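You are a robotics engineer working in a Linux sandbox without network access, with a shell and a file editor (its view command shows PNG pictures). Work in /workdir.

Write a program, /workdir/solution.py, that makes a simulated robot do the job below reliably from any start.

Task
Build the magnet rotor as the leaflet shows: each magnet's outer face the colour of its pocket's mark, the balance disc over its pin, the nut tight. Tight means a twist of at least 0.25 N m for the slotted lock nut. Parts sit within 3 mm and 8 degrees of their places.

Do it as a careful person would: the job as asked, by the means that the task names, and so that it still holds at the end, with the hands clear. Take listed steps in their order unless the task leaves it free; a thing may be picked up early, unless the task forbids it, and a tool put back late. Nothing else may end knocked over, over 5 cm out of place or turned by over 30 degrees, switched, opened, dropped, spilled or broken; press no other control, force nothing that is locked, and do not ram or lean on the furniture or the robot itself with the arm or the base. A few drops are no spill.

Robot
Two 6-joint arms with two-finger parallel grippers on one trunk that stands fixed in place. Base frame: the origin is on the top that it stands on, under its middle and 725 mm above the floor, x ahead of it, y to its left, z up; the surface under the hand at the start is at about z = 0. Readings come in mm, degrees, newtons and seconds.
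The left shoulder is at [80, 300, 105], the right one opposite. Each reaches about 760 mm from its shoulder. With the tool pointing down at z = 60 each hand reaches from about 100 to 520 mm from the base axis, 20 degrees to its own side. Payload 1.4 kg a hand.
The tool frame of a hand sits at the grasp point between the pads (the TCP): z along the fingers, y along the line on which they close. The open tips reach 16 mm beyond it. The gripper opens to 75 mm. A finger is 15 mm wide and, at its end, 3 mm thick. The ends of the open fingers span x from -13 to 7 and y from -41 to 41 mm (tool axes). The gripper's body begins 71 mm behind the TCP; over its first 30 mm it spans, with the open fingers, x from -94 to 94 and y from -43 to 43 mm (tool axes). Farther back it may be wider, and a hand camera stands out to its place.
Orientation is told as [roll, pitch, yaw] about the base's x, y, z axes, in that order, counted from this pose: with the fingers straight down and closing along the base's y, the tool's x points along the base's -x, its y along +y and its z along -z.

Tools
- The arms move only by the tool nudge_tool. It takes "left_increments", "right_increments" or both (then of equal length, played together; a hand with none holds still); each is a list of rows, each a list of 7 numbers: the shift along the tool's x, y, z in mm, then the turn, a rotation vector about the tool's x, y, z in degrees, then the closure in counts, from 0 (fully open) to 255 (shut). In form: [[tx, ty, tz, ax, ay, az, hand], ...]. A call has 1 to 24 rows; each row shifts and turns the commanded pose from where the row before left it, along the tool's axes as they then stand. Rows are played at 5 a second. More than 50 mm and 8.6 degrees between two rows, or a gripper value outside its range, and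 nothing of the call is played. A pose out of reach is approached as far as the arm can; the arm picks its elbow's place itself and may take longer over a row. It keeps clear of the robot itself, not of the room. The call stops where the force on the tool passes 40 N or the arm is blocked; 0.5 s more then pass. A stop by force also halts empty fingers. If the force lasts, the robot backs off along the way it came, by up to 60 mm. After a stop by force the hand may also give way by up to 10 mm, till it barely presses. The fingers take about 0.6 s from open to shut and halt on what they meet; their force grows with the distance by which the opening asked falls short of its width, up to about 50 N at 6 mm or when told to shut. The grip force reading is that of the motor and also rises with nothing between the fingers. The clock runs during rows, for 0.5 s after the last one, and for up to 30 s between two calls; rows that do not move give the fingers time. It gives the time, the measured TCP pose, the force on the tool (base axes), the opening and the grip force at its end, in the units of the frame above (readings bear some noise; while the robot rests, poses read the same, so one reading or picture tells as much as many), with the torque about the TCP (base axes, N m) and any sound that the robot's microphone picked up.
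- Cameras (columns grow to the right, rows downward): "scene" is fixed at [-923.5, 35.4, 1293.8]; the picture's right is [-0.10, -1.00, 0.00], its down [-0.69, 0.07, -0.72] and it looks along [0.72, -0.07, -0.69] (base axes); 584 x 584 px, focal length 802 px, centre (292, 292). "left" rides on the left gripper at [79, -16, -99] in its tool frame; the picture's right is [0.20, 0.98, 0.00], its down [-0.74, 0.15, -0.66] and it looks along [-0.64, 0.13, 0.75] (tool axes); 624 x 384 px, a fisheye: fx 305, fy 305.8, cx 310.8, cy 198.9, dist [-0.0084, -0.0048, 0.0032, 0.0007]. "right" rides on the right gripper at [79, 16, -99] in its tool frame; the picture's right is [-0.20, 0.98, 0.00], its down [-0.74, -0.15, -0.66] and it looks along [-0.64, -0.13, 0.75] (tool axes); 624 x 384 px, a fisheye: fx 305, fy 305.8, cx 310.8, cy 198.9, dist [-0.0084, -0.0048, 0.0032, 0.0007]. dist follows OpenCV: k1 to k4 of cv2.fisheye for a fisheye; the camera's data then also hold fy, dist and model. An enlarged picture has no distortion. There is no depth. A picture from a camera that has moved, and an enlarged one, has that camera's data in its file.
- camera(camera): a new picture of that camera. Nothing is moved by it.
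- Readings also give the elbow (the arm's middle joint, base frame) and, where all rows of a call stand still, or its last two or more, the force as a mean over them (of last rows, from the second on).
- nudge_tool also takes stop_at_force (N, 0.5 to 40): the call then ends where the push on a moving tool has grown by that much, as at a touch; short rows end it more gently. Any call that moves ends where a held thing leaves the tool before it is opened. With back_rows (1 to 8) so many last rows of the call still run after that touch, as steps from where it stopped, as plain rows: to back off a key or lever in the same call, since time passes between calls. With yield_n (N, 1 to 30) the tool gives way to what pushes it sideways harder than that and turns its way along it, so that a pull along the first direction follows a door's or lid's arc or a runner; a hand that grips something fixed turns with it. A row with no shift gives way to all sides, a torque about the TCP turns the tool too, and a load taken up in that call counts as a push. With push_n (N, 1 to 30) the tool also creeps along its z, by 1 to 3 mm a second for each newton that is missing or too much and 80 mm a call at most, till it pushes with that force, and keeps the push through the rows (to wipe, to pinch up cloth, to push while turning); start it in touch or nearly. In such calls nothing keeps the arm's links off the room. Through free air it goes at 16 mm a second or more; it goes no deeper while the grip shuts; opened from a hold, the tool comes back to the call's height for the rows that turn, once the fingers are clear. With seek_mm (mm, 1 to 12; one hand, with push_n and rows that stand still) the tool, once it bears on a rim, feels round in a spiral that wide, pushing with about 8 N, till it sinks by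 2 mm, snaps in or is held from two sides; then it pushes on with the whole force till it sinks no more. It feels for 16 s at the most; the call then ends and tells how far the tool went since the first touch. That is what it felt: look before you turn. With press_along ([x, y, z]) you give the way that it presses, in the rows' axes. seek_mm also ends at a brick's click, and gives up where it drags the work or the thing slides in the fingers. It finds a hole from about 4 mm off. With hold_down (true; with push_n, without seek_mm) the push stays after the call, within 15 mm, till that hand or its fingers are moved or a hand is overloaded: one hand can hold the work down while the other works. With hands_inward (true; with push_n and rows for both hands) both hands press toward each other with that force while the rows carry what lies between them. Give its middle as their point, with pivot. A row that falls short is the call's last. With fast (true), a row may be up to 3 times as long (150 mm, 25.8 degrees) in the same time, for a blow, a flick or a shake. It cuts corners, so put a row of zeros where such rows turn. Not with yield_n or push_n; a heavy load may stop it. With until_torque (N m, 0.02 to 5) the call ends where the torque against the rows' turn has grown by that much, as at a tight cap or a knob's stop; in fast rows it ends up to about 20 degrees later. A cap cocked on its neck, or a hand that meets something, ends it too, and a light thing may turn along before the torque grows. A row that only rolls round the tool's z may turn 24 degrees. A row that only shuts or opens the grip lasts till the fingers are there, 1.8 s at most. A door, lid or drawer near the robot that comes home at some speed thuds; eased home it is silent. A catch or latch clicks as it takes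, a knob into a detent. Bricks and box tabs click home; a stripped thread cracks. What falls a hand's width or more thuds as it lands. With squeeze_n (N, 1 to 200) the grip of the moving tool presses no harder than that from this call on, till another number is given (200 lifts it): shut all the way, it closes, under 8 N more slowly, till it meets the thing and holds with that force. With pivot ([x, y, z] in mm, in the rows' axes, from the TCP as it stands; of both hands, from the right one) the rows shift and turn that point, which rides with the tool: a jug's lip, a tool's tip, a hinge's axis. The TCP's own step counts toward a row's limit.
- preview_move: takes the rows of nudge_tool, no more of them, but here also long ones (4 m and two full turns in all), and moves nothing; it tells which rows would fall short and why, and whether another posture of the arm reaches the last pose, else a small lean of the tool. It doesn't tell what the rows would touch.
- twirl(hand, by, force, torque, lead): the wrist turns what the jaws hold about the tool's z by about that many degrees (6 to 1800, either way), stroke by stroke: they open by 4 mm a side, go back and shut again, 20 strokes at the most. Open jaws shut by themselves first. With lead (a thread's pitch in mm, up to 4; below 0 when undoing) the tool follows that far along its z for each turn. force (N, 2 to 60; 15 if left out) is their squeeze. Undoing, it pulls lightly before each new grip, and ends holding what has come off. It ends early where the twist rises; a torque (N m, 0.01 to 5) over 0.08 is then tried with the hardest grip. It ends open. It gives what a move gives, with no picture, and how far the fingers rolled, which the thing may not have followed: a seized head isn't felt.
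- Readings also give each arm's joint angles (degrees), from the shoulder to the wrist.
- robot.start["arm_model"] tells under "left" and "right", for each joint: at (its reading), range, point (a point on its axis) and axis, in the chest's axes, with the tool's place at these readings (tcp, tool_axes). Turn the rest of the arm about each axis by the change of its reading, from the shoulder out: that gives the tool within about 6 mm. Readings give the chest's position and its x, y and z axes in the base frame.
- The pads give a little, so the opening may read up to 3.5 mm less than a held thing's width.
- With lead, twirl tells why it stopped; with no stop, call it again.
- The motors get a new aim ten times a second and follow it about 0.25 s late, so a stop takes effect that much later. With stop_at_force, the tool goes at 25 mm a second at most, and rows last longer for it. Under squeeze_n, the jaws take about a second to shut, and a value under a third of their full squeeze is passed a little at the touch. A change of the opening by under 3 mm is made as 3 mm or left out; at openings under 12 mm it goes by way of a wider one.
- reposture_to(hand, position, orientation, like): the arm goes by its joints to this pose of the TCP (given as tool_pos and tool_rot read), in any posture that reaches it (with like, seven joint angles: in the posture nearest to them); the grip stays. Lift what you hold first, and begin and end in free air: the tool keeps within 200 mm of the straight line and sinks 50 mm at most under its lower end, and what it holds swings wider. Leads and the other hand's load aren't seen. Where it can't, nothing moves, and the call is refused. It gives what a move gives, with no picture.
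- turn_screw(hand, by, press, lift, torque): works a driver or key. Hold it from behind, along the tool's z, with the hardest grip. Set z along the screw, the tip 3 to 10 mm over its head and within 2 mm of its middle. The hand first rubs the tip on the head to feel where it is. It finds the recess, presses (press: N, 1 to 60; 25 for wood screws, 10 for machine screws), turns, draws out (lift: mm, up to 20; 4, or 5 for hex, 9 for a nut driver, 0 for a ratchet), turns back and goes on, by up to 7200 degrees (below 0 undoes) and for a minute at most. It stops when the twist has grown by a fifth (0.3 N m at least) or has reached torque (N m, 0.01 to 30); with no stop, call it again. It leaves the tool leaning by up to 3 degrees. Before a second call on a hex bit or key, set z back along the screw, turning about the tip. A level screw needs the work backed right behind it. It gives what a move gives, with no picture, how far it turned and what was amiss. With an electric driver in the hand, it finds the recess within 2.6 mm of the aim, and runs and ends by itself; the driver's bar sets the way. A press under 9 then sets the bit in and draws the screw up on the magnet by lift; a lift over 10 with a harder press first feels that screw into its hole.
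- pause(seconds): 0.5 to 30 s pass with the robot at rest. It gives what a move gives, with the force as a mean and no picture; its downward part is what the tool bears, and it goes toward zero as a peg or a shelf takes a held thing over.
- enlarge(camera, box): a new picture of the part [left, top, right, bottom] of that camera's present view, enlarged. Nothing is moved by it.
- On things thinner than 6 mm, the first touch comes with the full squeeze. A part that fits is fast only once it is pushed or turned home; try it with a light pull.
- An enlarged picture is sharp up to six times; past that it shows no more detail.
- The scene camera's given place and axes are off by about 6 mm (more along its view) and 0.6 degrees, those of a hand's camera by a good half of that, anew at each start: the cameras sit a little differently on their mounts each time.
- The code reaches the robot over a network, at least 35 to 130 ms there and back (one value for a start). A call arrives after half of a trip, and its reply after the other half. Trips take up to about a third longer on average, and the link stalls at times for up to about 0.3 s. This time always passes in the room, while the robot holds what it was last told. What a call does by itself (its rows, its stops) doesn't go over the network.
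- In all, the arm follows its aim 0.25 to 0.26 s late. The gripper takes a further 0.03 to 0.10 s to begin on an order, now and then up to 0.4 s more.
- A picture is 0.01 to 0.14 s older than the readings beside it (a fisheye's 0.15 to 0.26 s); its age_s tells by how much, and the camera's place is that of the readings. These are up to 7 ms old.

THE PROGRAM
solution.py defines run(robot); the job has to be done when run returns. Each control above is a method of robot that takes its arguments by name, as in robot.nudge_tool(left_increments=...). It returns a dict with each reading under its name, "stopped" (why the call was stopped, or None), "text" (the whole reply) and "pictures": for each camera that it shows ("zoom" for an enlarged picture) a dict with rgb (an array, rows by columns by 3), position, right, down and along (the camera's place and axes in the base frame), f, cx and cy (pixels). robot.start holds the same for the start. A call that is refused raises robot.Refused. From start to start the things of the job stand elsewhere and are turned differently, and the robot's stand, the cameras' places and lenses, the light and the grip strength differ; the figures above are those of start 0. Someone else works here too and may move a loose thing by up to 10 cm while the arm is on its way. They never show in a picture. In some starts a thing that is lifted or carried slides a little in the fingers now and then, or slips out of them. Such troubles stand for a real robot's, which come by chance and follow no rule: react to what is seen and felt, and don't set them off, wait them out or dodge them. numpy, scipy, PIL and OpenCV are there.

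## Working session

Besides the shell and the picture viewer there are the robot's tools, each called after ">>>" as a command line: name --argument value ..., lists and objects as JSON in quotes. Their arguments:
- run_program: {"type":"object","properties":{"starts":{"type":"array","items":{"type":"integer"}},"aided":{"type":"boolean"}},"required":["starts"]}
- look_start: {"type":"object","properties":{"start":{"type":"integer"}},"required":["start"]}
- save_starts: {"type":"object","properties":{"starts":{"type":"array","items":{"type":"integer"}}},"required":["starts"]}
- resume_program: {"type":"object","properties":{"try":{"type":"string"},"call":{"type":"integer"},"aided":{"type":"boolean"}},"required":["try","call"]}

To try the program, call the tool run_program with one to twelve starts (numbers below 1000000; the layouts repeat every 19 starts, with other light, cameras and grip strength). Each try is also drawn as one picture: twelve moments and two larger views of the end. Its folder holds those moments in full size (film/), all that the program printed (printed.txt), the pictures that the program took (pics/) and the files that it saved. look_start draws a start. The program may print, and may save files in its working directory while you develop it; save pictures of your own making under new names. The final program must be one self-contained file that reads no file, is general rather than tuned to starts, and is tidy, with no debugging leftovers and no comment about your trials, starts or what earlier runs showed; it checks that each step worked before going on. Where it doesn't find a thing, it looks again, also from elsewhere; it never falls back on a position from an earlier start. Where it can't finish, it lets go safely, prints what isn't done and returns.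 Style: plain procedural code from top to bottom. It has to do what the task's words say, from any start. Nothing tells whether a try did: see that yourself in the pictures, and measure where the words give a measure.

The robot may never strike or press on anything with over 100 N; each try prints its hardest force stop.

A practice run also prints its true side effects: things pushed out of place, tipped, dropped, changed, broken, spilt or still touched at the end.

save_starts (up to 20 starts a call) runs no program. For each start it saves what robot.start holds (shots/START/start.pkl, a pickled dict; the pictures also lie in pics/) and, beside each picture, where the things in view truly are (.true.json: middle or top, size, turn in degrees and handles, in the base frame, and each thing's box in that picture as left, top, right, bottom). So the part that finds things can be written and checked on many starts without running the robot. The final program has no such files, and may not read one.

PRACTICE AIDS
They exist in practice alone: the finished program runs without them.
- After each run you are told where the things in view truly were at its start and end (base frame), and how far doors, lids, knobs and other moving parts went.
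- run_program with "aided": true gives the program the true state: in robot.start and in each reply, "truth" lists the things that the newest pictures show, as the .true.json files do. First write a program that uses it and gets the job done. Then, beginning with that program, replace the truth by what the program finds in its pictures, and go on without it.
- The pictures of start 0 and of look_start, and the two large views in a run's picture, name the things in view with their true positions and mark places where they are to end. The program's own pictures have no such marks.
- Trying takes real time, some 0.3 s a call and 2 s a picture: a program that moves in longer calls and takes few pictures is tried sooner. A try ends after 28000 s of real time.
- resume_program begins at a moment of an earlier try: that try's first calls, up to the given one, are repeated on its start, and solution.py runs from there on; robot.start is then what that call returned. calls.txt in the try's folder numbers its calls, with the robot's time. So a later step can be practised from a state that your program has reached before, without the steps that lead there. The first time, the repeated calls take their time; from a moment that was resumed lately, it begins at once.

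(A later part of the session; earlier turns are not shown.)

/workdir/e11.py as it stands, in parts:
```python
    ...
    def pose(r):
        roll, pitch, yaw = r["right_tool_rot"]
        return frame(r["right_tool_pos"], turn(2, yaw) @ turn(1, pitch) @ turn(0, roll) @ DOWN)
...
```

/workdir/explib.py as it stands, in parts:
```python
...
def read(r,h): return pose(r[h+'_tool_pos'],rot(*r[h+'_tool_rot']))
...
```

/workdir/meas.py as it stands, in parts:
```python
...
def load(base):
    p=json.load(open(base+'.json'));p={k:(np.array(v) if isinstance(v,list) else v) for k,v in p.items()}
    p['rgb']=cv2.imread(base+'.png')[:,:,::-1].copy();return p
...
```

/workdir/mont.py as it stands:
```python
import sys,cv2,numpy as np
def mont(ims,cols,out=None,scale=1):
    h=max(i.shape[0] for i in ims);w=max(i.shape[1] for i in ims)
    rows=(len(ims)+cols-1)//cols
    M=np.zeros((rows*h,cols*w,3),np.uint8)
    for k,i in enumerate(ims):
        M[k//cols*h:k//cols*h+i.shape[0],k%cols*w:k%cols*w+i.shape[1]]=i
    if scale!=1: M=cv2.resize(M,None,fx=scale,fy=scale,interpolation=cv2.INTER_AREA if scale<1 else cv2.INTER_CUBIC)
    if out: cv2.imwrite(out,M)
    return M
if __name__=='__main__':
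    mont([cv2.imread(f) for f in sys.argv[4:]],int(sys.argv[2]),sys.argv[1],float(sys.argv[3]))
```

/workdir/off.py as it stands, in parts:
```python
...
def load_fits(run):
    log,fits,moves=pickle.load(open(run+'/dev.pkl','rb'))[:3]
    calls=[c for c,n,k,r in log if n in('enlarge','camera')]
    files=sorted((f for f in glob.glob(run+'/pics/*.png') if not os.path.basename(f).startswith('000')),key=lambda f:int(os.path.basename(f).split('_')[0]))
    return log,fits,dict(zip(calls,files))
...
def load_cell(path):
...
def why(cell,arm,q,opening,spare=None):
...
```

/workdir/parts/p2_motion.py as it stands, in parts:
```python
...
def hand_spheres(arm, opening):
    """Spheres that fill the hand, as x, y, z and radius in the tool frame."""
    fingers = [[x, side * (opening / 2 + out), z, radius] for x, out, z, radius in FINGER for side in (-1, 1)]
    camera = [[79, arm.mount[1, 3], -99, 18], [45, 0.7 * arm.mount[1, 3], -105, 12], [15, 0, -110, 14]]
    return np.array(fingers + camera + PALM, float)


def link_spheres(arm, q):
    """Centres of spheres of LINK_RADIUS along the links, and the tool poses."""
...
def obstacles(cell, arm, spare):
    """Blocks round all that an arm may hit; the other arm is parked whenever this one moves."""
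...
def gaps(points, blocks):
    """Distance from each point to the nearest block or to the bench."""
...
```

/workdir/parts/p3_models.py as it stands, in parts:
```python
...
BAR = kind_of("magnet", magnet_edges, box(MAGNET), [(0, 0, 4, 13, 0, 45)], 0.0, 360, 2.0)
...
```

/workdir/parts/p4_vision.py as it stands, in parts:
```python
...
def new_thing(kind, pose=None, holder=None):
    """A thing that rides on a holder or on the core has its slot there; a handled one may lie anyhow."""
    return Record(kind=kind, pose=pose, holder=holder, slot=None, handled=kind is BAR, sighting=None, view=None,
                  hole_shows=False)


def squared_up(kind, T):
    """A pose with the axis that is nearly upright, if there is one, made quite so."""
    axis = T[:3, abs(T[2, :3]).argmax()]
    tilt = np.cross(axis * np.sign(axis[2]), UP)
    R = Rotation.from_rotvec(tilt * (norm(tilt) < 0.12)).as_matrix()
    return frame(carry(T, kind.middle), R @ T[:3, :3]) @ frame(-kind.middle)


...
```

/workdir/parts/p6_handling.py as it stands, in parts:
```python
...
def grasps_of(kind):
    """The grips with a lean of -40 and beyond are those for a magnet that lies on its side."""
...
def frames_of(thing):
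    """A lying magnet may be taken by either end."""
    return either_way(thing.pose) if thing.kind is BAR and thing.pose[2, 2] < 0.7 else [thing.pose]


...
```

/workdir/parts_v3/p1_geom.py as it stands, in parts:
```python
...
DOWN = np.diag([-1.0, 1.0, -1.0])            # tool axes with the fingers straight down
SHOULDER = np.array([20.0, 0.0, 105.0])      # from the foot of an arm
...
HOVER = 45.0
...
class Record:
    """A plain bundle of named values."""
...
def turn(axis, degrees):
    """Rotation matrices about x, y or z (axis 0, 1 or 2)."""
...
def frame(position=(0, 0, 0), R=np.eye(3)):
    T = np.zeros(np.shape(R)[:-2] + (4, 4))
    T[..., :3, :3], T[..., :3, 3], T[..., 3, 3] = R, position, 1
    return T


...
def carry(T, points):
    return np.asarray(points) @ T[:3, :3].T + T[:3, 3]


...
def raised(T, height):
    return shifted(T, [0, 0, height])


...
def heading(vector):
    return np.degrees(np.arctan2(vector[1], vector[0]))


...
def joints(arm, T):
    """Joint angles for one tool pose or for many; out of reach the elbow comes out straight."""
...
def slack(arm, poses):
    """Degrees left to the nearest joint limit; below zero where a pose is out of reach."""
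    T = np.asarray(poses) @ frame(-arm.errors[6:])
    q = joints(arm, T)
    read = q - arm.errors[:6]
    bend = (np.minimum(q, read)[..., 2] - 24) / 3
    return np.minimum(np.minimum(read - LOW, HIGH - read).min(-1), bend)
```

```bash
cd /workdir; grep -h -B2 "robot's body" runs/03[0-9]*/dev.txt runs/02[0-9]*/dev.txt | grep -v "036" | cut -c1-220 | head -30; grep -c "robot's body" runs/0[23]*/dev.txt | grep -v ":0"
```

```text
[603 1144] travel right [  2.4 -20.7 134.7  50.7  -1.   -0.3] [-0.6  0.6  0.6 -1.5 -0.5 -1. ] [ 6.8  4.2 -1.5 -0.5  0.7  1.4]
[604 1144] fit 254 q 0.85 n 140 [-0.  -0.7 -0.2 -0.3 -0.8 -0. ]
[605 1145] !! nudge_tool None ["right hand out of reach, approached as far as the arm can: row 4 (row 4: the arm would meet the robot's body; short by 7.0 mm and 0.0 degrees)"]
[605 1145] float [-4.8 -1.7 -6.3  0.5  0.7 -0.3] [  0.7 -10.3  24.  -21.1   4.4  -3.1] [1 1 1 1 0 1]
[606 1146] !! nudge_tool None ["right hand out of reach, approached as far as the arm can: row 1 (row 1: the arm would meet the robot's body; short by 5.0 mm and 1.0 degrees)"]
[606 1146] float [-4.2 -1.5 -6.2  0.5  0.5 -0.3] [  0.3  -7.   21.4 -19.8   4.5  -2.7] [0 1 1 1 0 0]
[607 1147] !! nudge_tool None ["right hand out of reach, approached as far as the arm can: row 1 (row 1: the arm would meet the robot's body; short by 8.0 mm and 1.0 degrees)"]
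[607 1147] float [-4.2 -1.5 -6.3  0.5  0.6 -0.3] [  0.3  -7.7  22.2 -20.8   4.5  -2.7] [0 1 1 1 0 0]
[608 1148] !! nudge_tool None ["right hand out of reach, approached as far as the arm can: row 1 (row 1: the arm would meet the robot's body; short by 9.0 mm and 0.0 degrees)"]
[608 1148] SETBACK row 1 steps farther than a row can; nothing moved
[609 1148] !! nudge_tool None ["right hand out of reach, approached as far as the arm can: row 1 (row 1: the arm would meet the robot's body; short by 6.0 mm and 1.0 degrees)"]
--
[251 428] float [ 0.3 -0.4  0.6 -0.2 -0.   0. ] [ 2.1 -3.4 -0.2  1.3 -2.2 -2.4] [1 1 1 1 1 1]
[253 431] grip [-0.4 -0.1  0.1  0.1 -0.2  0.1] width 7.30
[254 433] !! nudge_tool None ["right hand out of reach, approached as far as the arm can: row 7 (row 7: the arm would meet the robot's body; short by 7.0 mm and 0.0 degrees)"]
[254 433] float [19.   1.5 18.3 -0.2  0.6  0.8] [  1.7  -1.  -56.7  50.3   1.8   2.7] [0 0 1 1 0 0]
[255 434] !! nudge_tool None ["right hand out of reach, approached as far as the arm can: row 1 (row 1: the arm would meet the robot's body; short by 8.0 mm and 0.0 degrees)"]
[255 434] float [19.   1.5 18.3 -0.2  0.5  0.8] [  2.7  -0.3 -57.2  50.4   0.7   2.1] [0 0 1 1 0 0]
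[256 434] !! nudge_tool None ["right hand out of reach, approached as far as the arm can: row 1 (row 1: the arm would meet the robot's body; short by 7.0 mm and 0.0 degrees)"]
[256 434] float [18.9  1.4 18.3 -0.2  0.5  0.8] [  2.9  -0.7 -56.9  50.3   0.6   1.9] [0 0 1 1 0 0]
[257 436] !! nudge_tool None ["right hand out of reach, approached as far as the arm can: row 1 (row 1: the arm would meet the robot's body; short by 28.0 mm and 1.0 degrees)"]
[257 436] travel right [ 30.4  14.8  84.5  74.6 -23.5 105.4] [  1.2  -0.9   9.5 -12.   -0.5  -0.4] [ -2.3   4.6 -61.7  60.    3.    1.3]
[257 436] SETBACK the right arm was stopped on its way
[258 437] !! nudge_tool None ["right hand out of reach, approached as far as the arm can: row 1 (row 1: the arm would meet the robot's body; short by 10.0 mm and 0.0 degrees)"]
--
[353 576] hole 0.22 0.09 359.50
[354 578] float [ 0.7 -1.  -0.8  0.4 -0.1  0.1] [ 6.5  1.8 -0.5 -1.2 -1.6 -3.8] [1 1 1 1 1 1]
[355 579] !! nudge_tool None ["left hand out of reach, approached as far as the arm can: row 2 (row 2: the arm would meet the robot's body; short by 7.0 mm and 0.0 degrees)"]
[356 580] !! nudge_tool None ["left hand out of reach, approached as far as the arm can: row 1 (row 1: the arm would meet the robot's body; short by 18.0 mm and 1.0 degrees)"]
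[357 581] !! nudge_tool None ["left hand out of reach, approached as far as the arm can: row 1 (row 1: the arm would meet the robot's body; short by 18.0 mm and 1.0 degrees)"]
runs/021_start10/dev.txt:14
runs/023_start7/dev.txt:39
runs/024_start0/dev.txt:259
runs/025_start0/dev.txt:429
runs/034_start143/dev.txt:5
runs/036_start176/dev.txt:5
```

```bash
cd /workdir; cat > t47.py <<'E'
from off import *
feet={'left':np.array([60,300.,0]),'right':np.array([60,-300.,0])}
def geo(name,q,opening=40):
    arm=Record(foot=feet[name],mount=frame((79,-16 if name=='left' else 16,-99)))
    q=np.atleast_2d(q);centres,T=link_spheres(arm,q);sp=hand_spheres(arm,opening)
    pts=np.einsum("nij,sj->nsi", T[:, :3, :3], sp[:, :3]) + T[:, None, :3, 3]
    elbow=centres[:,2];sh=arm.foot+turn(2,q[:,0])@SHOULDER
    def seg(P,a,b):
        d=(b-a)[:,None];s=(((P-a[:,None])*d).sum(-1)/(d*d).sum(-1)).clip(0,1);return norm(P-a[:,None]-s[...,None]*d,axis=-1)
    base0=np.tile(arm.foot,(len(q),1));base1=base0+[0,0,105]
    up=seg(pts,sh,elbow)-sp[:,3];ft=seg(pts,base0,base1)-sp[:,3];fa=seg(pts,elbow,centres[:,6])-sp[:,3]
    tr=norm(pts[...,:2],axis=-1)-sp[:,3]
    return np.column_stack([up.min(1),ft.min(1),fa.min(1),seg(centres[:,6:8],sh,elbow).min(1),tr.min(1),norm(centres[...,:2],axis=-1).min(1),up.argmin(1),ft.argmin(1),fa.argmin(1)])
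ok=[];Q=[]
for run in sorted(glob.glob('runs/02[1-9]_*')+glob.glob('runs/03*_*')):
    try: log,fits,moves=pickle.load(open(run+'/dev.pkl','rb'))[:3]
    except Exception as e: continue
    last=None
    for c,n,k,r in log:
        if n!='nudge_tool': continue
        name='left' if 'left_increments' in k else 'right'
        roll,pitch,yaw=r[name+'_tool_rot'];T=frame(r[name+'_tool_pos'],turn(2,yaw)@turn(1,pitch)@turn(0,roll)@DOWN)
        q=joints(Record(foot=feet[name]),T)
        if "robot's body" in r['text']:
            if last is None or abs(last-q).max()>4: print(run[5:],c,name,q.round(0),geo(name,q,r[name+'_width'])[0].round(0))
            last=q
        else: ok.append(geo(name,q,r[name+'_width'])[0]);Q.append(q)
ok=np.array(ok);Q=np.array(Q);print(len(ok));print(np.percentile(ok[:,:6],[0,.01,.1,1,5],axis=0))
for i in np.argsort(ok[:,0])[:60:6]: print(Q[i].round(),ok[i].round())
E
python t47.py | head -60
```

```text
021_start10 355 left [-123.  -45.  155.   47.   33.   58.] [ 77.  93.  74. 130.  81. 162.  25.  25.  39.]
021_start10 367 left [-126.  -30.  148.   57.   38.   87.] [ 76.  92.  72. 149.  82. 151.  25.  25.  39.]
034_start143 605 right [  3. -21. 139.  47.  -2.  -1.] [ 54.  74.  78. 199. 299. 303.  32.  32.  39.]
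036_start176 254 right [ 20. -45. 151.  46.  32.  43.] [ 47.  62.  74. 149. 223. 303.  32.  32.  39.]
32884
[[ 48.66  63.81  50.68  89.97  43.76  92.49]
 [ 53.93  67.47  67.6   94.49  44.42  93.29]
 [ 59.05  76.9   68.24 137.02  50.28 100.98]
 [ 85.42 106.58  71.3  184.6   75.58 126.66]
 [117.01 157.05  73.31 233.08 118.74 167.54]]
[ 20. -45. 151.  46.  32.  44.] [ 49.  65.  74. 151. 222. 303.  32.  32.  39.]
[  5. -10. 137.  53.   0.  -5.] [ 54.  73.  78. 198. 284. 304.  32.  32.  39.]
[ 22. -28. 143.  56.  -5. -22.] [ 55.  68.  78. 173. 227. 302.  32.  32.  39.]
[  5.  -9. 137.  53.   1.  -5.] [ 56.  74.  78. 199. 282. 304.  32.  32.  39.]
[ 20. -45. 156.  41.  32.  43.] [ 57.  64.  74. 135. 221. 303.  32.  32.  39.]
[  5. -11. 133.  59.   0.  -5.] [ 59.  81.  78. 205. 284. 304.  32.  32.  39.]
[  5.  -8. 135.  54.   1.  -5.] [ 59.  79.  78. 203. 285. 304.  32.  32.  39.]
[  5.  -9. 133.  58.   1.  -5.] [ 61.  82.  78. 206. 285. 304.  32.  32.  39.]
[-54. -20. 140.  70.  19. -56.] [ 62.  80.  77. 165. 202. 224.  24.  24.  39.]
[  4. -16. 142.  40.  -1.  -3.] [ 64.  83.  78. 197. 294. 304.  32.  32.  39.]
```

```bash
cd /workdir; cat > t48.py <<'E'
from off import *
import re,collections
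def case(run,pat='no arm can handle',nth=1):
    L=open(run+'/dev.txt').read().split('\n');i=[k for k,l in enumerate(L) if pat in l][nth]
    call=int(L[i][1:].split()[0]);n=[int(l.split('] fit ')[1].split()[0]) for l in L[:i] if '] fit ' in l][-1]
    log,fits,files=load_fits(run);f=[f for f in fits if f['n']==n][0]
    cp=max((p for p in glob.glob(run+'/cell*.pkl') if int(re.findall(r'cell(\d+)',p)[0])<=call),key=lambda p:int(re.findall(r'cell(\d+)',p)[0]))
    cell=load_cell(cp);T=squared_up(BAR,f['T']);m=new_thing(BAR,T)
    cell.things=[t for t in cell.things if not(t.kind is BAR and (t.holder is None or len(cell.filled)>=7))]+[m]
    m.pose=raised(T, np.clip(-gaps(carry(T, BAR.hull), obstacles(cell, cell.arms[0], m)).min(), 0, 4))
    return cell,m,f,files
if __name__=='__main__':
  ims=[]
  for s in (162,164,165,166,178):
    run=f'runs/036_start{s}';cell,m,f,files=case(run);ims.append(cv2.resize(cv2.imread(f'{run}/fit{f["n"]:03d}.jpg'),(420,320)));ims.append(cv2.resize(cv2.imread(sorted(glob.glob(run+'/film/*'))[-1]),(420,320)))
    print('==',s,carry(m.pose,BAR.middle),m.pose[2,:3],heading(m.pose[:3,2]),[ (t.kind.name,t.pose[:2,3].round()) for t in cell.things+cell.scenery if t is not m])
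    G=grasps_of(BAR)
    for arm in cell.arms:
        c=collections.Counter();best=[]
        for T in frames_of(m):
            for g in G:
                P=T@g.pose;tilt=np.degrees(np.arccos(-P[2,2]))
                if tilt>=66: continue
                sl=min(slack(arm,P),slack(arm,raised(P,HOVER)))
                if sl<2: c['slack']+=1;continue
                w=min(why(cell,arm,joints(arm,raised(P,h)),g.opening,m) for h in (0,HOVER));best.append((w,round(tilt),round(float(sl)),g.lean,g.width))
        print(arm.name,dict(c),sorted(best,reverse=True)[:3])
  mont(ims,4,'tmp/a.png')
E
python t48.py; ls runs/036_start162/film | head -20
```

```text
== 162 [ 566.64 -242.75   32.86] [0.   0.78 0.63] 18.92399263884103 [('balance disc', array([ 43., 147.])), ('rotor core', array([ 333., -161.])), ('magnet holder', array([ 521., -233.])), ('lock nut', array([ 254., -294.])), ('magnet holder', array([292.,   1.])), ('leaflet', array([528.,  72.])), ('wall', array([646., 186.]))]
left {'slack': 78} []
right {'slack': 66} [((-5.8, 0, [521, -233, 109, 55, 60, 0, -50, 19]), 24, 13, -105, np.float64(8.0)), ((-6.3, 0, [521, -233, 109, 55, 60, 0, -50, 19]), 54, 29, -75, np.float64(8.0)), ((-6.4, 0, [521, -233, 109, 55, 60, 0, -50, 19]), 39, 22, -90, np.float64(8.0))]
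== 164 [ 486.67 -389.84   27.33] [0. 0. 1.] -26.18896063483071 [('magnet holder', array([ 320., -110.])), ('balance disc', array([191.,   1.])), ('magnet holder', array([ 487., -390.])), ('rotor core', array([ 405., -228.])), ('lock nut', array([ 665., -206.])), ('leaflet', array([516.,  60.])), ('wall', array([650., 209.]))]
left {'slack': 84} []
right {'slack': 60} [((15.6, 2, [487, -390, 131, 55, 60, 0, -50, 19]), 40, 4, -40, np.float64(8.0)), ((15.4, 2, [487, -390, 131, 55, 60, 0, -50, 19]), 30, 3, -30, np.float64(8.0)), ((15.3, 0, [487, -390, 131, 55, 60, 0, -50, 19]), 5, 5, 5, np.float64(26.0))]
== 165 [ 60.83 173.57   6.56] [-1. -0. -0.] 160.82196650986322 [('rotor core', array([328., 162.])), ('balance disc', array([537., 455.])), ('lock nut', array([379.,  19.])), ('magnet holder', array([378., 379.])), ('magnet holder', array([116.,  94.])), ('leaflet', array([616.,  28.])), ('wall', array([734., -86.]))]
left {'slack': 26} [((-24.3, 13, [60, 300, 0, 0, 75, 43, -50, 58]), 15, 16, -75, np.float64(26.0)), ((-24.6, 16, [60, 300, 0, 0, 75, 43, -50, 58]), 0, 15, -90, np.float64(26.0)), ((-24.6, 13, [60, 300, 0, 0, 75, 43, -50, 58]), 15, 16, -105, np.float64(26.0))]
right {'slack': 26} [((-10.4, 32, [116, 94, 67, 55, 60, 0, -50, 19]), 50, 15, -40, np.float64(26.0)), ((-10.4, 16, [60, 300, 0, 0, 75, 43, -50, 58]), 45, 15, -45, np.float64(26.0)), ((-10.7, 16, [60, 300, 0, 0, 75, 43, -50, 58]), 40, 14, -50, np.float64(26.0))]
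== 166 [334.39 167.35 121.5 ] [0. 0. 1.] -123.62818297034721 [('rotor core', array([335., 167.])), ('balance disc', array([541., 493.])), ('magnet holder', array([360., 373.])), ('magnet holder', array([231.,   7.])), ('lock nut', array([  84., -116.])), ('leaflet', array([592.,  20.])), ('wall', array([718., -97.]))]
left {'slack': 65} [((8.0, 3, [335, 167, 45, 0, 0, 12, -50, 134]), 50, 3, -50, np.float64(26.0)), ((8.0, 1, [335, 167, 45, 0, 0, 12, -50, 134]), 45, 3, -45, np.float64(26.0)), ((7.8, 1, [335, 167, 45, 0, 0, 12, -50, 134]), 40, 3, -40, np.float64(26.0))]
right {'slack': 81} [((7.5, 0, [335, 167, 45, 0, 0, 12, -50, 134]), 50, 16, 50, np.float64(26.0)), ((7.5, 0, [335, 167, 45, 0, 0, 12, -50, 134]), 45, 12, 45, np.float64(26.0)), ((7.5, 0, [335, 167, 45, 0, 0, 12, -50, 134]), 40, 7, 40, np.float64(26.0))]
== 178 [ 421.56 -291.89   17.24] [-0.6  -0.8  -0.02] 81.9356637389706 [('magnet holder', array([264., -47.])), ('magnet holder', array([ 224., -362.])), ('balance disc', array([264., 207.])), ('lock nut', array([ 133., -247.])), ('rotor core', array([ 264., -204.])), ('leaflet', array([ 548., -132.])), ('wall', array([ 736., -132.]))]
left {'slack': 51} [((-34.7, 47, [264, -204, -2, 0, 0, 55, -50, 99]), 66, 16, -45, np.float64(26.0)), ((-35.6, 39, [264, -204, -2, 0, 0, 55, -50, 99]), 64, 15, -50, np.float64(26.0)), ((-36.6, 39, [264, -204, -2, 0, 0, 55, -50, 99]), 59, 10, -60, np.float64(26.0))]
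right {'slack': 37} [((-5.6, 0, [558, -133, -96, 215, 116, 10, -50, 38]), 58, 12, -60, np.float64(26.0)), ((-5.7, 0, [558, -133, -96, 215, 116, 10, -50, 38]), 64, 12, -45, np.float64(26.0)), ((-5.7, 0, [558, -133, -96, 215, 116, 10, -50, 38]), 62, 15, -50, np.float64(26.0))]
00_0s.png
01_39s.png
02_83s.png
03_149s.png
04_215s.png
05_296s.png
06_412s.png
07_578s.png
08_760s.png
09_975s.png
10_1164s.png
11_1338s.png
```

View /workdir/tmp/a.png

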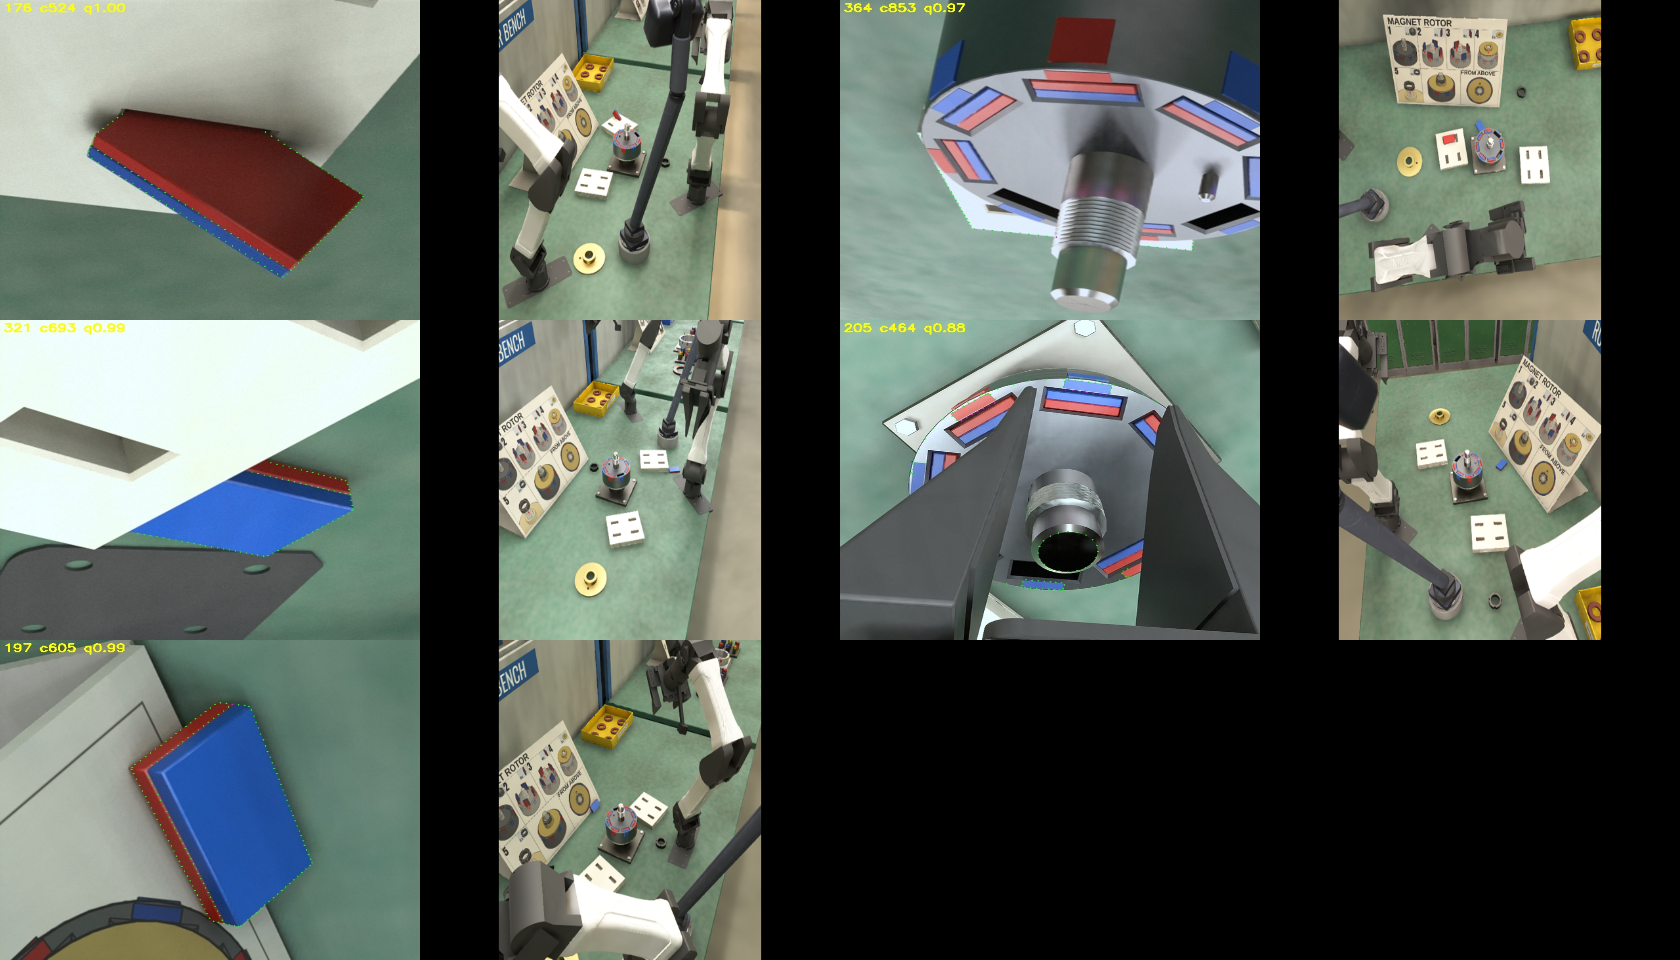

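```bash
cd /workdir; for s in 174 177 167; do echo "== $s"; grep -E "DROP|colours|SETBACK|\] spot" runs/036_start$s/dev.txt | grep -m1 -B16 "not to be found" | cut -c1-235 | tail -n 14; done
```

```text
== 174
[572 969] DROP carry 5 15
[575 974] SETBACK the magnet slipped out of the fingers
[585 987] spot [320.   8.   0.] 44.00
[597 1009] colours [320.   8. 105.] [328.2  10.   89.1] [-0.9  0.2 -0.3] [ 0.   0.  16.3] [16.6  7.6  1.5] [([350.0, 24.0, 76.0], 90.0, 0, [54.0, 99.0])]
[601 1014] colours [320.   8. 105.] [329.6   1.8  87.8] [-0.8 -0.5  0.1] [0. 0. 0. 0.] [0. 0. 0. 0.] [([350.0, 24.0, 76.0], 90.0, 0, [54.0, 99.0])]
[605 1020] colours [320.   8. 105.] [330.9   5.9  90.7] [-1.  -0.3 -0. ] [0.  0.  9.3 0.  0. ] [ 0.  0. 13.  0.  0.] [([350.0, 24.0, 76.0], 90.0, 0, [54.0, 99.0])]
[609 1027] colours [320.   8. 105.] [337.2  11.4  89.6] [-0.9  0.3 -0.2] [0. 0. 0. 0. 0. 0.] [0. 0. 0. 0. 0. 0.] [([350.0, 24.0, 76.0], 90.0, 0, [54.0, 99.0])]
[627 1066] spot [416. 152.   0.] 1308.00
[637 1088] colours [416. 152.  14.] [419.7 164.2   4. ] [-1. -0.  0.] [1158.2 1115.1 1203.5] [ 0.  12.9  0. ] [([416.0, 171.0, 4.0], 112.0, 90, [0.0, 8.0])]
[758 1372] DROP carry 3 27
[761 1376] SETBACK the magnet slipped out of the fingers
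[792 1420] spot [400. 152.   0.] 1276.00
[801 1439] colours [400. 152.  14.] [402.1 148.5   4.3] [-1.  -0.1  0. ] [1131.3 1098.4 1206.1] [19.5  9.   7.4] [([398.0, 156.0, 4.0], 35.0, 90, [0.0, 8.0])]
[981 1747] SETBACK the magnet is not to be found
== 177
[316 515] DROP lift 7 9
[319 520] SETBACK the magnet slipped out of the fingers
[326 535] spot [220. -44.   0.] 252.00
[335 554] colours [220. -44.  14.] [192.2 -55.   31.9] [-0.   0.9 -0.5] [684.1 718.9 581.4] [26.9 49.2 56.9] [([198.0, -56.0, 29.0], -74.0, 60, [6.0, 51.0])]
[371 625] DROP lift 7 8
[374 630] SETBACK the magnet slipped out of the fingers
[460 754] spot [ 336. -256.    0.] 44.00
[470 773] colours [ 336. -256.  105.] [ 352.9 -302.4   87.7] [0.9 0.1 0.4] [413.7   3.6 444.6] [294.2 574.2 262.8] [([328.0, -229.0, 76.0], -45.0, 0, [54.0, 99.0])]
[473 778] colours [ 336. -256.  105.] [ 351.2 -295.    88.7] [0.9 0.1 0.4] [483.3   0.  244.7 248.2] [199.7 508.7 421.7 460.1] [([328.0, -229.0, 76.0], -45.0, 0, [54.0, 99.0])]
[476 783] colours [ 336. -256.  105.] [ 307.5 -239.6  107.1] [ 0.5 -0.5 -0.7] [  0.    0.    0.    0.  159.9] [ 52.9  81.9  62.9 192.7 147. ] [([328.0, -229.0, 76.0], -45.0, 0, [54.0, 99.0])]
[481 798] colours [ 336. -256.  105.] [ 350.5 -291.7   90.9] [ 0.8 -0.2 -0.6] [269.    0.  121.  207.7  12.1   0. ] [166.3 271.5 332.3 301.8 348.2  75.7] [([328.0, -229.0, 76.0], -45.0, 0, [54.0, 99.0])]
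[485 806] spot [ 344. -248.    0.] 12.00
[522 878] spot [ 344. -252.    0.] 108.00
[542 914] SETBACK the magnet is not to be found
== 167
[778 1380] spot [  -4. -216.    0.] 444.00
[778 1380] spot [ 4. 20.  0.] 188.00
[780 1384] spot [-44.  20.   0.] 700.00
[780 1384] spot [  -4. -216.    0.] 508.00
[780 1384] spot [  0. -32.   0.] 204.00
[784 1394] spot [  -8. -216.    0.] 364.00
[784 1394] spot [-8. 32.  0.] 268.00
[784 1394] spot [ 16. -24.   0.] 108.00
[786 1398] spot [ 260. -120.    0.] 60.00
[786 1398] spot [   0. -216.    0.] 604.00
[788 1401] spot [ 296. -196.    0.] 60.00
[788 1401] spot [   4. -220.    0.] 636.00
[788 1401] spot [ 772. -640.    0.] 300.00
[791 1410] SETBACK the magnet is not to be found
```

```bash
cd /workdir; for s in 164 168 178; do echo "== $s"; grep -E "DROP|\] fetch|stage|\] pick|put down|SETBACK" runs/036_start$s/dev.txt | grep -m1 -B16 "no grip takes" | cut -c1-130 ; done
```

```text
== 164
[594 1002] fetch 15.38 8.88 0.00
[594 1002] stage [ 264.  -302.5   13. ] [ 0. -1.  0.] 15.38
[594 1002] pick magnet right [ 360.8 -241.3   99. ] lean -75 width 8.00
[607 1032] put down [-1.1  0.1  0.3 -0.  -0.   0.3] [([261.0, -284.0, 13.0], 0.0, 90, [0.0, 26.0])]
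[610 1037] fetch 31.00 8.88 0.00
[610 1037] stage [ 264.  -302.5   13. ] [ 0. -1.  0.] 31.00
[610 1037] pick magnet right [ 262.7 -301.8   13. ] lean -90 width 8.00
[621 1055] put down [ 0.1  0.1  0.8  0.  -0.1 -0.2] [([263.0, -284.0, 13.0], -1.0, 90, [0.0, 26.0])]
[624 1060] fetch 31.00 8.88 0.00
[624 1060] stage [ 264.  -302.5   13. ] [ 0. -1.  0.] 21.67
[624 1060] pick magnet right [ 264.  -301.7   13. ] lean 90 width 45.00
[637 1082] put down [ 0.2  0.3  0.9  0.1 -0.   0.4] [([263.0, -282.0, 13.0], -1.0, 90, [0.0, 26.0])]
[640 1087] fetch 31.00 8.88 0.00
[640 1087] stage [ 264.  -302.5   13. ] [ 0. -1.  0.] 13.73
[640 1087] pick magnet left [ 264.2 -301.6   13. ] lean -50 width 8.00
[665 1133] put down [ 2.  -4.2 -6.  -1.9  0.3 -0.6] [([266.0, -276.0, 13.0], -1.0, 91, [0.0, 27.0])]
[668 1138] SETBACK no grip takes the magnet to the core
== 168
[877 1435] fetch 24.00 8.88 0.00
[877 1435] stage [ 459.9 -115.9    4. ] [-1.  0.  0.] 24.00
[877 1435] pick magnet right [422.  -74.7   4. ] lean -90 width 26.00
[891 1465] put down [-0.2 -0.6  1.2 -0.1 -0.4 -0.1] [([445.0, -85.0, 4.0], -53.0, 90, [0.0, 8.0])]
[894 1469] fetch 24.00 8.88 0.00
[894 1469] stage [ 459.9 -115.9    4. ] [-1.  0.  0.] 24.00
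[894 1469] pick magnet right [ 459.  -114.3    4. ] lean -90 width 26.00
[909 1490] put down [-0.5 -0.1  0.3  0.1  0.1 -0.4] [([446.0, -86.0, 4.0], -11.0, 89, [0.0, 8.0])]
[912 1495] fetch 22.54 8.88 0.00
[912 1495] stage [ 459.9 -115.9    4. ] [-1.  0.  0.] 22.54
[912 1495] pick magnet right [ 459.8 -115.4    4. ] lean 90 width 45.00
[926 1518] put down [ 0.4 -0.4 -0.4 -0.2  0.4 -0.1] [([445.0, -85.0, 4.0], -42.0, 90, [0.0, 8.0])]
[929 1523] fetch 19.82 8.88 0.00
[929 1523] stage [ 459.9 -115.9    4. ] [-1.  0.  0.] 19.82
[929 1523] pick magnet right [ 460.4 -115.8    4. ] lean -60 width 26.00
[942 1545] put down [-0.6 -1.1  0.2 -0.1  0.4 -0.3] [([446.0, -85.0, 4.0], -41.0, 89, [0.0, 9.0])]
[945 1549] SETBACK no grip takes the magnet to the core
== 178
[282 573] fetch 24.00 23.78 5.98
[282 573] stage [ 372.  -410.5    4. ] [-1.  0.  0.] 24.00
[282 573] pick magnet right [ 175.7 -419.6   23. ] lean -90 width 26.00
[292 619] put down [ 0.4  1.5 -0.6  0.3 -0.2 -0.2] [([381.0, -380.0, 4.0], -32.0, 90, [0.0, 9.0])]
[295 624] fetch 24.00 23.78 0.00
[295 624] stage [ 372.  -410.5    4. ] [-1.  0.  0.] 24.00
[295 624] pick magnet right [ 370.5 -411.2    4. ] lean -90 width 26.00
[306 668] put down [ 0.2  0.8 -0.5  0.3 -0.  -0.3] [([381.0, -381.0, 4.0], -14.0, 90, [0.0, 8.0])]
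[309 674] fetch 24.00 23.78 0.00
[309 674] stage [ 372.  -410.5    4. ] [-1.  0.  0.] 24.00
[309 674] pick magnet right [ 371.2 -366.3    4. ] lean -90 width 26.00
[321 729] put down [ 0.8  0.  -1.1 -0.   0.5  0.1] [([382.0, -382.0, 4.0], -17.0, 90, [0.0, 8.0])]
[324 734] fetch 14.34 23.78 0.00
[324 734] stage [ 387.9 -372.1    4. ] [-1.  0.  0.] 14.34
[324 734] pick magnet right [ 371.8 -411.9    4. ] lean -60 width 26.00
[335 783] put down [ 0.1 -0.3  0.3  0.2 -0.1  0.1] [([383.0, -381.0, 4.0], 52.0, 91, [0.0, 8.0])]
[338 788] SETBACK no grip takes the magnet to the core
```

```bash
cd /workdir; grep -E "DROP|\] fetch|stage|\] pick|put down|SETBACK|rake|identify|hooked|dragged" runs/036_start170/dev.txt | grep -m1 -B12 "no arm reaches" | cut -c1-200; echo; grep -E "DROP|\] pick|put down|SETBACK|colours" runs/036_start167/dev.txt | grep -m1 -B12 "not to be found" | cut -c1-200; echo;  grep -E "DROP|\] pick|put down|SETBACK|colours|released" runs/036_start174/dev.txt | grep -m1 -B40 "not to be found" | grep -v colours | cut -c1-170 | head -24
```

```text
[1435 2526] identify lock nut 0.55 [574.   69.4  10.8] [-0.5  0.   0.9] [([0.0, -164.0, 7.0], 34.0, 0, [0.0, 13.0])]
[1436 2526] identify lock nut 0.32 [413.9 -64.8   5.2] [-0.5 -0.   0.9] [([0.0, -164.0, 7.0], 34.0, 0, [0.0, 13.0])]
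[1437 2526] identify lock nut 0.33 [380.7   0.4 102.8] [-0.2 -0.1  1. ] [([0.0, -164.0, 7.0], 34.0, 0, [0.0, 13.0])]
[1441 2532] identify lock nut 0.27 [477.6 103.5   8.1] [-0.4  0.   0.9] [([0.0, -164.0, 7.0], 34.0, 0, [0.0, 13.0])]
[1442 2532] identify lock nut 0.53 [540.  146.   11.4] [-0.5  0.1  0.9] [([0.0, -164.0, 7.0], 34.0, 0, [0.0, 13.0])]
[1443 2532] identify lock nut 0.59 [576.3  71.8   9.7] [-0.5  0.   0.9] [([0.0, -164.0, 7.0], 34.0, 0, [0.0, 13.0])]
[1444 2532] identify lock nut 0.31 [387.3 -16.1 100.9] [-0.4  0.1  0.9] [([0.0, -164.0, 7.0], 34.0, 0, [0.0, 13.0])]
[1448 2538] identify lock nut 0.47 [542.1 144.5   8.2] [-0.5  0.1  0.9] [([0.0, -164.0, 7.0], 34.0, 0, [0.0, 13.0])]
[1449 2538] identify lock nut 0.48 [572.3  72.7   9.4] [-0.5  0.   0.9] [([0.0, -164.0, 7.0], 34.0, 0, [0.0, 13.0])]
[1450 2538] identify lock nut 0.30 [326.2 -17.  104.4] [-0.5 -0.   0.9] [([0.0, -164.0, 7.0], 34.0, 0, [0.0, 13.0])]
[1454 2543] identify lock nut 0.62 [583.8  76.6   5.7] [-0.4  0.   0.9] [([0.0, -164.0, 7.0], 34.0, 0, [0.0, 13.0])]
[1454 2543] fetch 6.74 25.00 0.00
[1454 2543] SETBACK no arm reaches the lock nut

[674 1160] colours [16. 24. 14.] [-18.6  28.6   8.5] [-0.8 -0.5 -0.2] [  0.    0.    0.  522.6 280.5] [670.6 437.3 417.  677.6 632.8] [([-1.0, -196.0, 13.0], 100.0, 90, [0.0, 26.0])]
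[677 1169] colours [16. 24. 14.] [-25.8  73.5  27.4] [-0.1 -0.9 -0.4] [  0.    0.    0.  116.5 289.8  51.9] [ 302.9 1122.7  276.7  249.7  626.7  346.2] [([-1.0, -196.0, 13.0], 100.0, 90, [0.0, 26.0])]
[693 1208] colours [ 28. -32.  14.] [ -3.6 -10.4  35.3] [-0.6  0.6  0.5] [34.6 54.   0. ] [219.5 180.6 418.3] [([-1.0, -196.0, 13.0], 100.0, 90, [0.0, 26.0])]
[699 1220] colours [ 28. -32.  14.] [ 73.3 -71.4   2.8] [-0.4 -0.9  0. ] [0. 0. 0. 0.] [0. 0. 0. 0.] [([-1.0, -196.0, 13.0], 100.0, 90, [0.0, 26.0])]
[718 1256] colours [ 260. -124.  105.] [ 277.6 -103.8   90. ] [-1.   0.1 -0.2] [0. 0. 0.] [0. 0. 0.] [([266.0, -96.0, 76.0], 136.0, 0, [54.0, 99.0])]
[722 1262] colours [ 260. -124.  105.] [293.3 -95.9  89.1] [-1.  -0.3  0.1] [0. 0. 0. 0.] [0. 0. 0. 0.] [([266.0, -96.0, 76.0], 136.0, 0, [54.0, 99.0])]
[726 1268] colours [ 260. -124.  105.] [268.2 -99.8  89.4] [1.  0.  0.1] [0. 0. 0. 0. 0.] [0. 0. 0. 0. 0.] [([266.0, -96.0, 76.0], 136.0, 0, [54.0, 99.0])]
[732 1283] colours [ 260. -124.  105.] [ 285.5 -134.8  139.7] [-0.7 -0.4 -0.5] [  0.    0.    0.    0.    0.  213.9] [  1.   62.9  23.   56.1   0.  130.9] [([266.0, -158.0, 76.0], -135.0, 0, [54.0, 99
[743 1309] colours [360. -96.  14.] [ 332.9 -100.7   38.4] [0.5 0.8 0.3] [0. 0. 0.] [0. 0. 0.] [([328.0, -96.0, 76.0], 45.0, 0, [54.0, 99.0])]
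[747 1316] colours [360. -96.  14.] [ 324.6 -109.2   36.8] [ 0.  -0.9  0.4] [0. 0. 0. 0.] [0. 0. 0. 0.] [([328.0, -96.0, 76.0], 45.0, 0, [54.0, 99.0])]
[750 1323] colours [360. -96.  14.] [ 322.8 -143.7   37.4] [0.6 0.6 0.6] [0. 0. 0. 0. 0.] [0. 0. 0. 0. 0.] [([328.0, -159.0, 76.0], -45.0, 0, [54.0, 99.0])]
[752 1329] colours [360. -96.  14.] [ 333.9 -104.    40.4] [1.  0.2 0. ] [0. 0. 0. 0. 0. 0.] [0. 0. 0. 0. 0. 0.] [([328.0, -96.0, 76.0], 45.0, 0, [54.0, 99.0])]
[791 1410] SETBACK the magnet is not to be found

[246 364] DROP carry 6 18
[249 368] SETBACK the magnet slipped out of the fingers
[265 387] pick magnet right [127.3  32.4   4.5] lean 35 width 8.00
[305 445] released [([350.0, 24.0, 76.0], 90.0, 0, [54.0, 99.0])]
[305 445] pick magnet right [169.4 -36.3   4.5] lean 10 width 26.00
[312 459] DROP lift 7 8
[315 463] SETBACK the magnet slipped out of the fingers
[337 496] SETBACK no arm can handle the magnet where it is
[372 574] pick magnet left [504.9  58.9   4.5] lean 30 width 8.00
[382 592] SETBACK the magnet slipped out of the fingers
[405 628] SETBACK no arm can handle the magnet where it is
[443 710] pick magnet left [504.4  59.8   4.5] lean 50 width 8.00
[484 765] released [([381.0, 11.0, 76.0], -135.0, 0, [54.0, 99.0])]
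[529 838] SETBACK no arm can handle the magnet where it is
[563 916] pick magnet right [454.3  47.5   5.6] lean 90 width 45.00
[572 969] DROP carry 5 15
[575 974] SETBACK the magnet slipped out of the fingers
[638 1088] pick magnet left [407.1  52.2   3.8] lean -75 width 26.00
[650 1141] put down [ 0.4  0.7  1.5  0.1  0.1 -0.5] [([331.0, 124.0, 4.0], -34.0, 90, [0.0, 9.0])]
[653 1146] pick magnet left [335.4  95.2   4. ] lean -45 width 26.00
[668 1200] put down [ 4.5  0.5  1.9  0.  -1.7  0.8] [([260.0, 118.0, 23.0], -133.0, 178, [0.0, 45.0])]
[671 1205] pick magnet right [259.9 112.1   0. ] lean 15 width 8.00
[705 1256] released [([381.0, -51.0, 76.0], 136.0, 180, [54.0, 99.0])]
[746 1317] pick magnet right [438.7 177.    4. ] lean -45 width 26.00
```

```bash
cd /workdir; cat t26.py; for s in 163 168 170; do grep -E "DROP|rake|hooked|dragged|SETBACK|identify" runs/036_start$s/dev.txt | grep -B4 -A3 "disc is not where" | cut -c1-200; echo; done
```

```text
from off import *
import off
say=lambda *a:None
L=pickle.load(open('tmp/layouts.pkl','rb'))
def mk(k):
    cell=Record(arms=[],things=[],scenery=[],sightings=[],missing=[],filled=set(),pin=0,chance=np.random.default_rng(0),setbacks=0)
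    for name,side in (('left',1),('right',-1)):
        cell.arms.append(Record(name=name,foot=np.array([60.,300.*side,0]),errors=np.zeros(9),load=None,tried=[],parked=PARKED+[40*side,0,0,0,0,0],mount=frame((79,-16*side,-99))))
    K={'rotor magnet':BAR,'balance disc':DISC,'slotted lock nut':NUT,'magnet holder':HOLDER,'rotor core':CORE,'leaflet':LEAFLET}
    for t in L[k][1]:
        kind=K.get(t['name'])
        if kind is None: continue
        z={CORE.name:99,BAR.name:4.5}.get(kind.name,0)
        th=new_thing(kind,flat(t['centre'][:2]+[z],t['yaw']));cell.things.append(th)
        if kind is CORE: cell.core=th
    if not all_of(cell,LEAFLET): return cell
    leaf=all_of(cell,LEAFLET)[0];cell.things.remove(leaf)
    n=max((s*cell.core.pose[:3,k] for s in (1,-1) for k in (0,1)),key=lambda n:n@(leaf.pose-cell.core.pose)[:3,3])
    if leaf.pose[:3,1]@n<0: leaf.pose=leaf.pose@flat((0,0,0),180)
    cell.scenery=[leaf,new_thing(WALL,flat(cell.core.pose[:3,3]*[1,1,0]+465*n,heading(n)-90))]
    for arm in cell.arms:
        q = PARKED + np.outer(np.sign(arm.foot[1]) * np.arange(0, 41, 5), np.eye(6)[0])
        arm.parked = q[(clearance(cell, arm, q + arm.errors[:6], OPEN).clip(max=25) + np.arange(len(q)) / 10).argmax()]
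    return cell
if __name__=='__main__':
  for k in range(19):
    cell=mk(k);s=f'{k:2d} park {[int(a.parked[0]) for a in cell.arms]} vp {[len(viewpoints(cell,a,cell.core)) for a in cell.arms]}'
    for kind in (DISC,NUT):
        for th in all_of(cell,kind):
            g=grasps_of(kind);take=ease_of_taking(cell,g,th)
            give=np.array([ease_of_giving(cell,g,th,flat((0,0,0 if kind is DISC else 18),a)) for a in range(0,360,30)])
            s+=f' | {kind.name[-4:]} {th.pose[:2,3]} take {take.max():.0f}({(take>0).sum()}) direct {np.minimum(take,give).max():.0f}'
    g=grasps_of(BAR);M=all_of(cell,BAR)
    take=np.array([ease_of_taking(cell,g,m) for m in M]);give=np.array([ease_of_giving(cell,g,M[0],pocket(i,-22)) for i in range(8)])
    sc=np.minimum(take[:,None],give).max((2,3));r,c=linear_sum_assignment(sc+20*(sc>7),maximize=True)
    print(s,'| take',take.max((1,2)).astype(int),'give',give.max((1,2)).astype(int),'pairs',sc[r,c].astype(int))
[928 1441] SETBACK the magnet slipped out of the fingers
[997 1594] DROP lift 6 9
[1000 1598] SETBACK the balance disc slipped out of the fingers
[1004 1603] identify balance disc 0.88 [155.  187.8   3.2] [-0.  0.  1.] [([154.0, 184.0, 9.0], 161.0, 0, [0.0, 18.0])]
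[1008 1609] SETBACK the balance disc is not where it was
[1012 1614] identify balance disc 0.86 [217.3 242.4   2.8] [-0.  0.  1.] [([217.0, 236.0, 9.0], 160.0, 0, [0.0, 18.0])]
[1081 1722] DROP lift 6 9
[1084 1726] SETBACK the lock nut slipped out of the fingers

[2082 3712] identify balance disc 0.13 [ 549.9 -374.1   20.5] [-0.4  0.   0.9] [([282.0, -186.0, 21.0], -36.0, 14, [-3.0, 45.0])]
[2083 3712] identify balance disc 0.00 [ 440.6 -247.    20.3] [-0.4  0.   0.9] [([282.0, -186.0, 21.0], -36.0, 14, [-3.0, 45.0])]
[2084 3712] identify balance disc 0.32 [ 385.3 -255.   110.7] [-0.2  0.   1. ] [([282.0, -186.0, 21.0], -36.0, 14, [-3.0, 45.0])]
[2088 3718] identify balance disc 0.69 [ 565.9 -395.4   16.4] [-0.5 -0.1  0.9] [([282.0, -186.0, 21.0], -36.0, 14, [-3.0, 45.0])]
[2091 3736] SETBACK the balance disc is not where it was
[2095 3740] identify balance disc 0.09 [ 568.4 -353.3   11.4] [-0.2 -0.   1. ] [([282.0, -186.0, 21.0], -36.0, 14, [-3.0, 45.0])]
[2096 3740] identify balance disc 0.14 [ 526.9 -338.3   18. ] [-0.4  0.   0.9] [([282.0, -186.0, 21.0], -36.0, 14, [-3.0, 45.0])]
[2100 3745] identify balance disc 0.15 [ 534.6 -303.9   25.8] [-0.4 -0.   0.9] [([282.0, -186.0, 21.0], -36.0, 14, [-3.0, 45.0])]

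[1361 2405] DROP lift 6 10
[1364 2410] SETBACK the balance disc slipped out of the fingers
[1368 2414] identify balance disc 0.13 [698.7 -44.3  22.3] [-0.4 -0.   0.9] [([596.0, -69.0, 9.0], 84.0, 0, [0.0, 18.0])]
[1369 2414] identify balance disc 0.68 [649.4 296.2  21.3] [-0.4 -0.   0.9] [([596.0, -69.0, 9.0], 84.0, 0, [0.0, 18.0])]
[1374 2428] SETBACK the balance disc is not where it was
[1378 2434] identify balance disc 0.74 [607.9 -59.   -6.9] [-0.  0.  1.] [([596.0, -69.0, 9.0], 84.0, 0, [0.0, 18.0])]
[1426 2514] DROP carry 22 27
[1429 2522] SETBACK the lock nut slipped out of the fingers
```

```bash
cd /workdir; for d in runs/02[6-9]_* runs/03[0-35]_*; do [ -f $d/dev.txt ] && ! grep -q DROP $d/dev.txt && grep -B3 -H "held thing left\|SETBACK.*slipped" $d/dev.txt | grep -E "held thing left|grip|travel|line up|enter" | sed -E 's/runs\///; s/dev.txt//' | cut -c1-110 | grep -B1 "!!" ; done 2>/dev/null | head -50
```

```text
026_start3/-[272 400] grip [-1.  -0.2 -0.6  0.2 -0.2 -0.1] width 7.30
026_start3/:[273 402] !! nudge_tool stopped in row 9 (right hand): the held thing left the tool; the commanded
026_start3/-[461 684] grip [ 1.3  0.1  0.2  0.1 -0.1  0. ] width 41.60
026_start3/:[462 688] !! nudge_tool stopped in row 11 (right hand): the held thing left the tool; the commande
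026_start7/:[302 472] !! nudge_tool stopped in row 19 (right hand): the held thing left the tool; the commande
027_start7/:[62 552] !! nudge_tool stopped in row 5 (right hand): the held thing left the tool; the commanded 
028_start40/-[93 164] grip [ 0.5 -0.4  0.3  0.2 -0.  -0.1] width 25.20
028_start40/:[94 167] !! nudge_tool stopped in row 8 (right hand): the held thing left the tool; the commanded
028_start40/-[245 391] grip [-0.5 -0.9 -0.8 -0.  -0.  -0.1] width 25.20
028_start40/:[246 393] !! nudge_tool stopped in row 8 (right hand): the held thing left the tool; the commande
028_start50/-[56 127] grip [ 0.2 -0.9 -1.   0.2  0.2 -0. ] width 25.20
028_start50/:[59 134] !! nudge_tool stopped in row 5 (right hand): the held thing left the tool; the commanded
028_start62/-[707 949] grip [ 0.7  0.1 -0.9 -0.2  0.1 -0.2] width 36.80
028_start62/:[708 951] !! nudge_tool stopped in row 8 (right hand): the held thing left the tool; the commande
033_start114/-[257 431] grip [-0.6  0.4  0.5 -0.2  0.1 -0.1] width 7.20
033_start114/:[258 433] !! nudge_tool stopped in row 7 (right hand): the held thing left the tool; the command
033_start114/-[340 553] grip [ 0.5 -0.1 -0.4  0.2 -0.  -0.1] width 7.20
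033_start114/:[342 558] !! nudge_tool stopped in row 4 (right hand): the held thing left the tool; the command
033_start114/-[419 698] grip [ 1.1  0.1  0.3 -0.2  0.   0.2] width 24.90
033_start114/:[422 705] !! nudge_tool stopped in row 18 (right hand): the held thing left the tool; the comman
033_start115/-[152 263] grip [ 0.6  0.6 -0.2 -0.1  0.  -0. ] width 7.10
033_start115/:[153 266] !! nudge_tool stopped in row 8 (right hand): the held thing left the tool; the command
033_start119/-[316 474] grip [ 0.3 -0.2 -0.9  0.2 -0.3 -0.1] width 25.20
033_start119/:[317 476] !! nudge_tool stopped in row 7 (right hand): the held thing left the tool; the command
033_start129/-[152 258] grip [ 0.2  0.2 -0.5 -0.2  0.1 -0.1] width 25.20
033_start129/:[153 260] !! nudge_tool stopped in row 5 (right hand): the held thing left the tool; the command
035_start152/-[58 101] grip [-0.5 -0.3 -1.1 -0.1 -0.1  0.2] width 25.10
035_start152/:[59 103] !! nudge_tool stopped in row 8 (right hand): the held thing left the tool; the commande
035_start159/-[307 520] grip [-0.4 -0.1 -1.6 -0.3 -0.4  0. ] width 36.70
035_start159/:[308 524] !! nudge_tool stopped in row 9 (right hand): the held thing left the tool; the command
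```

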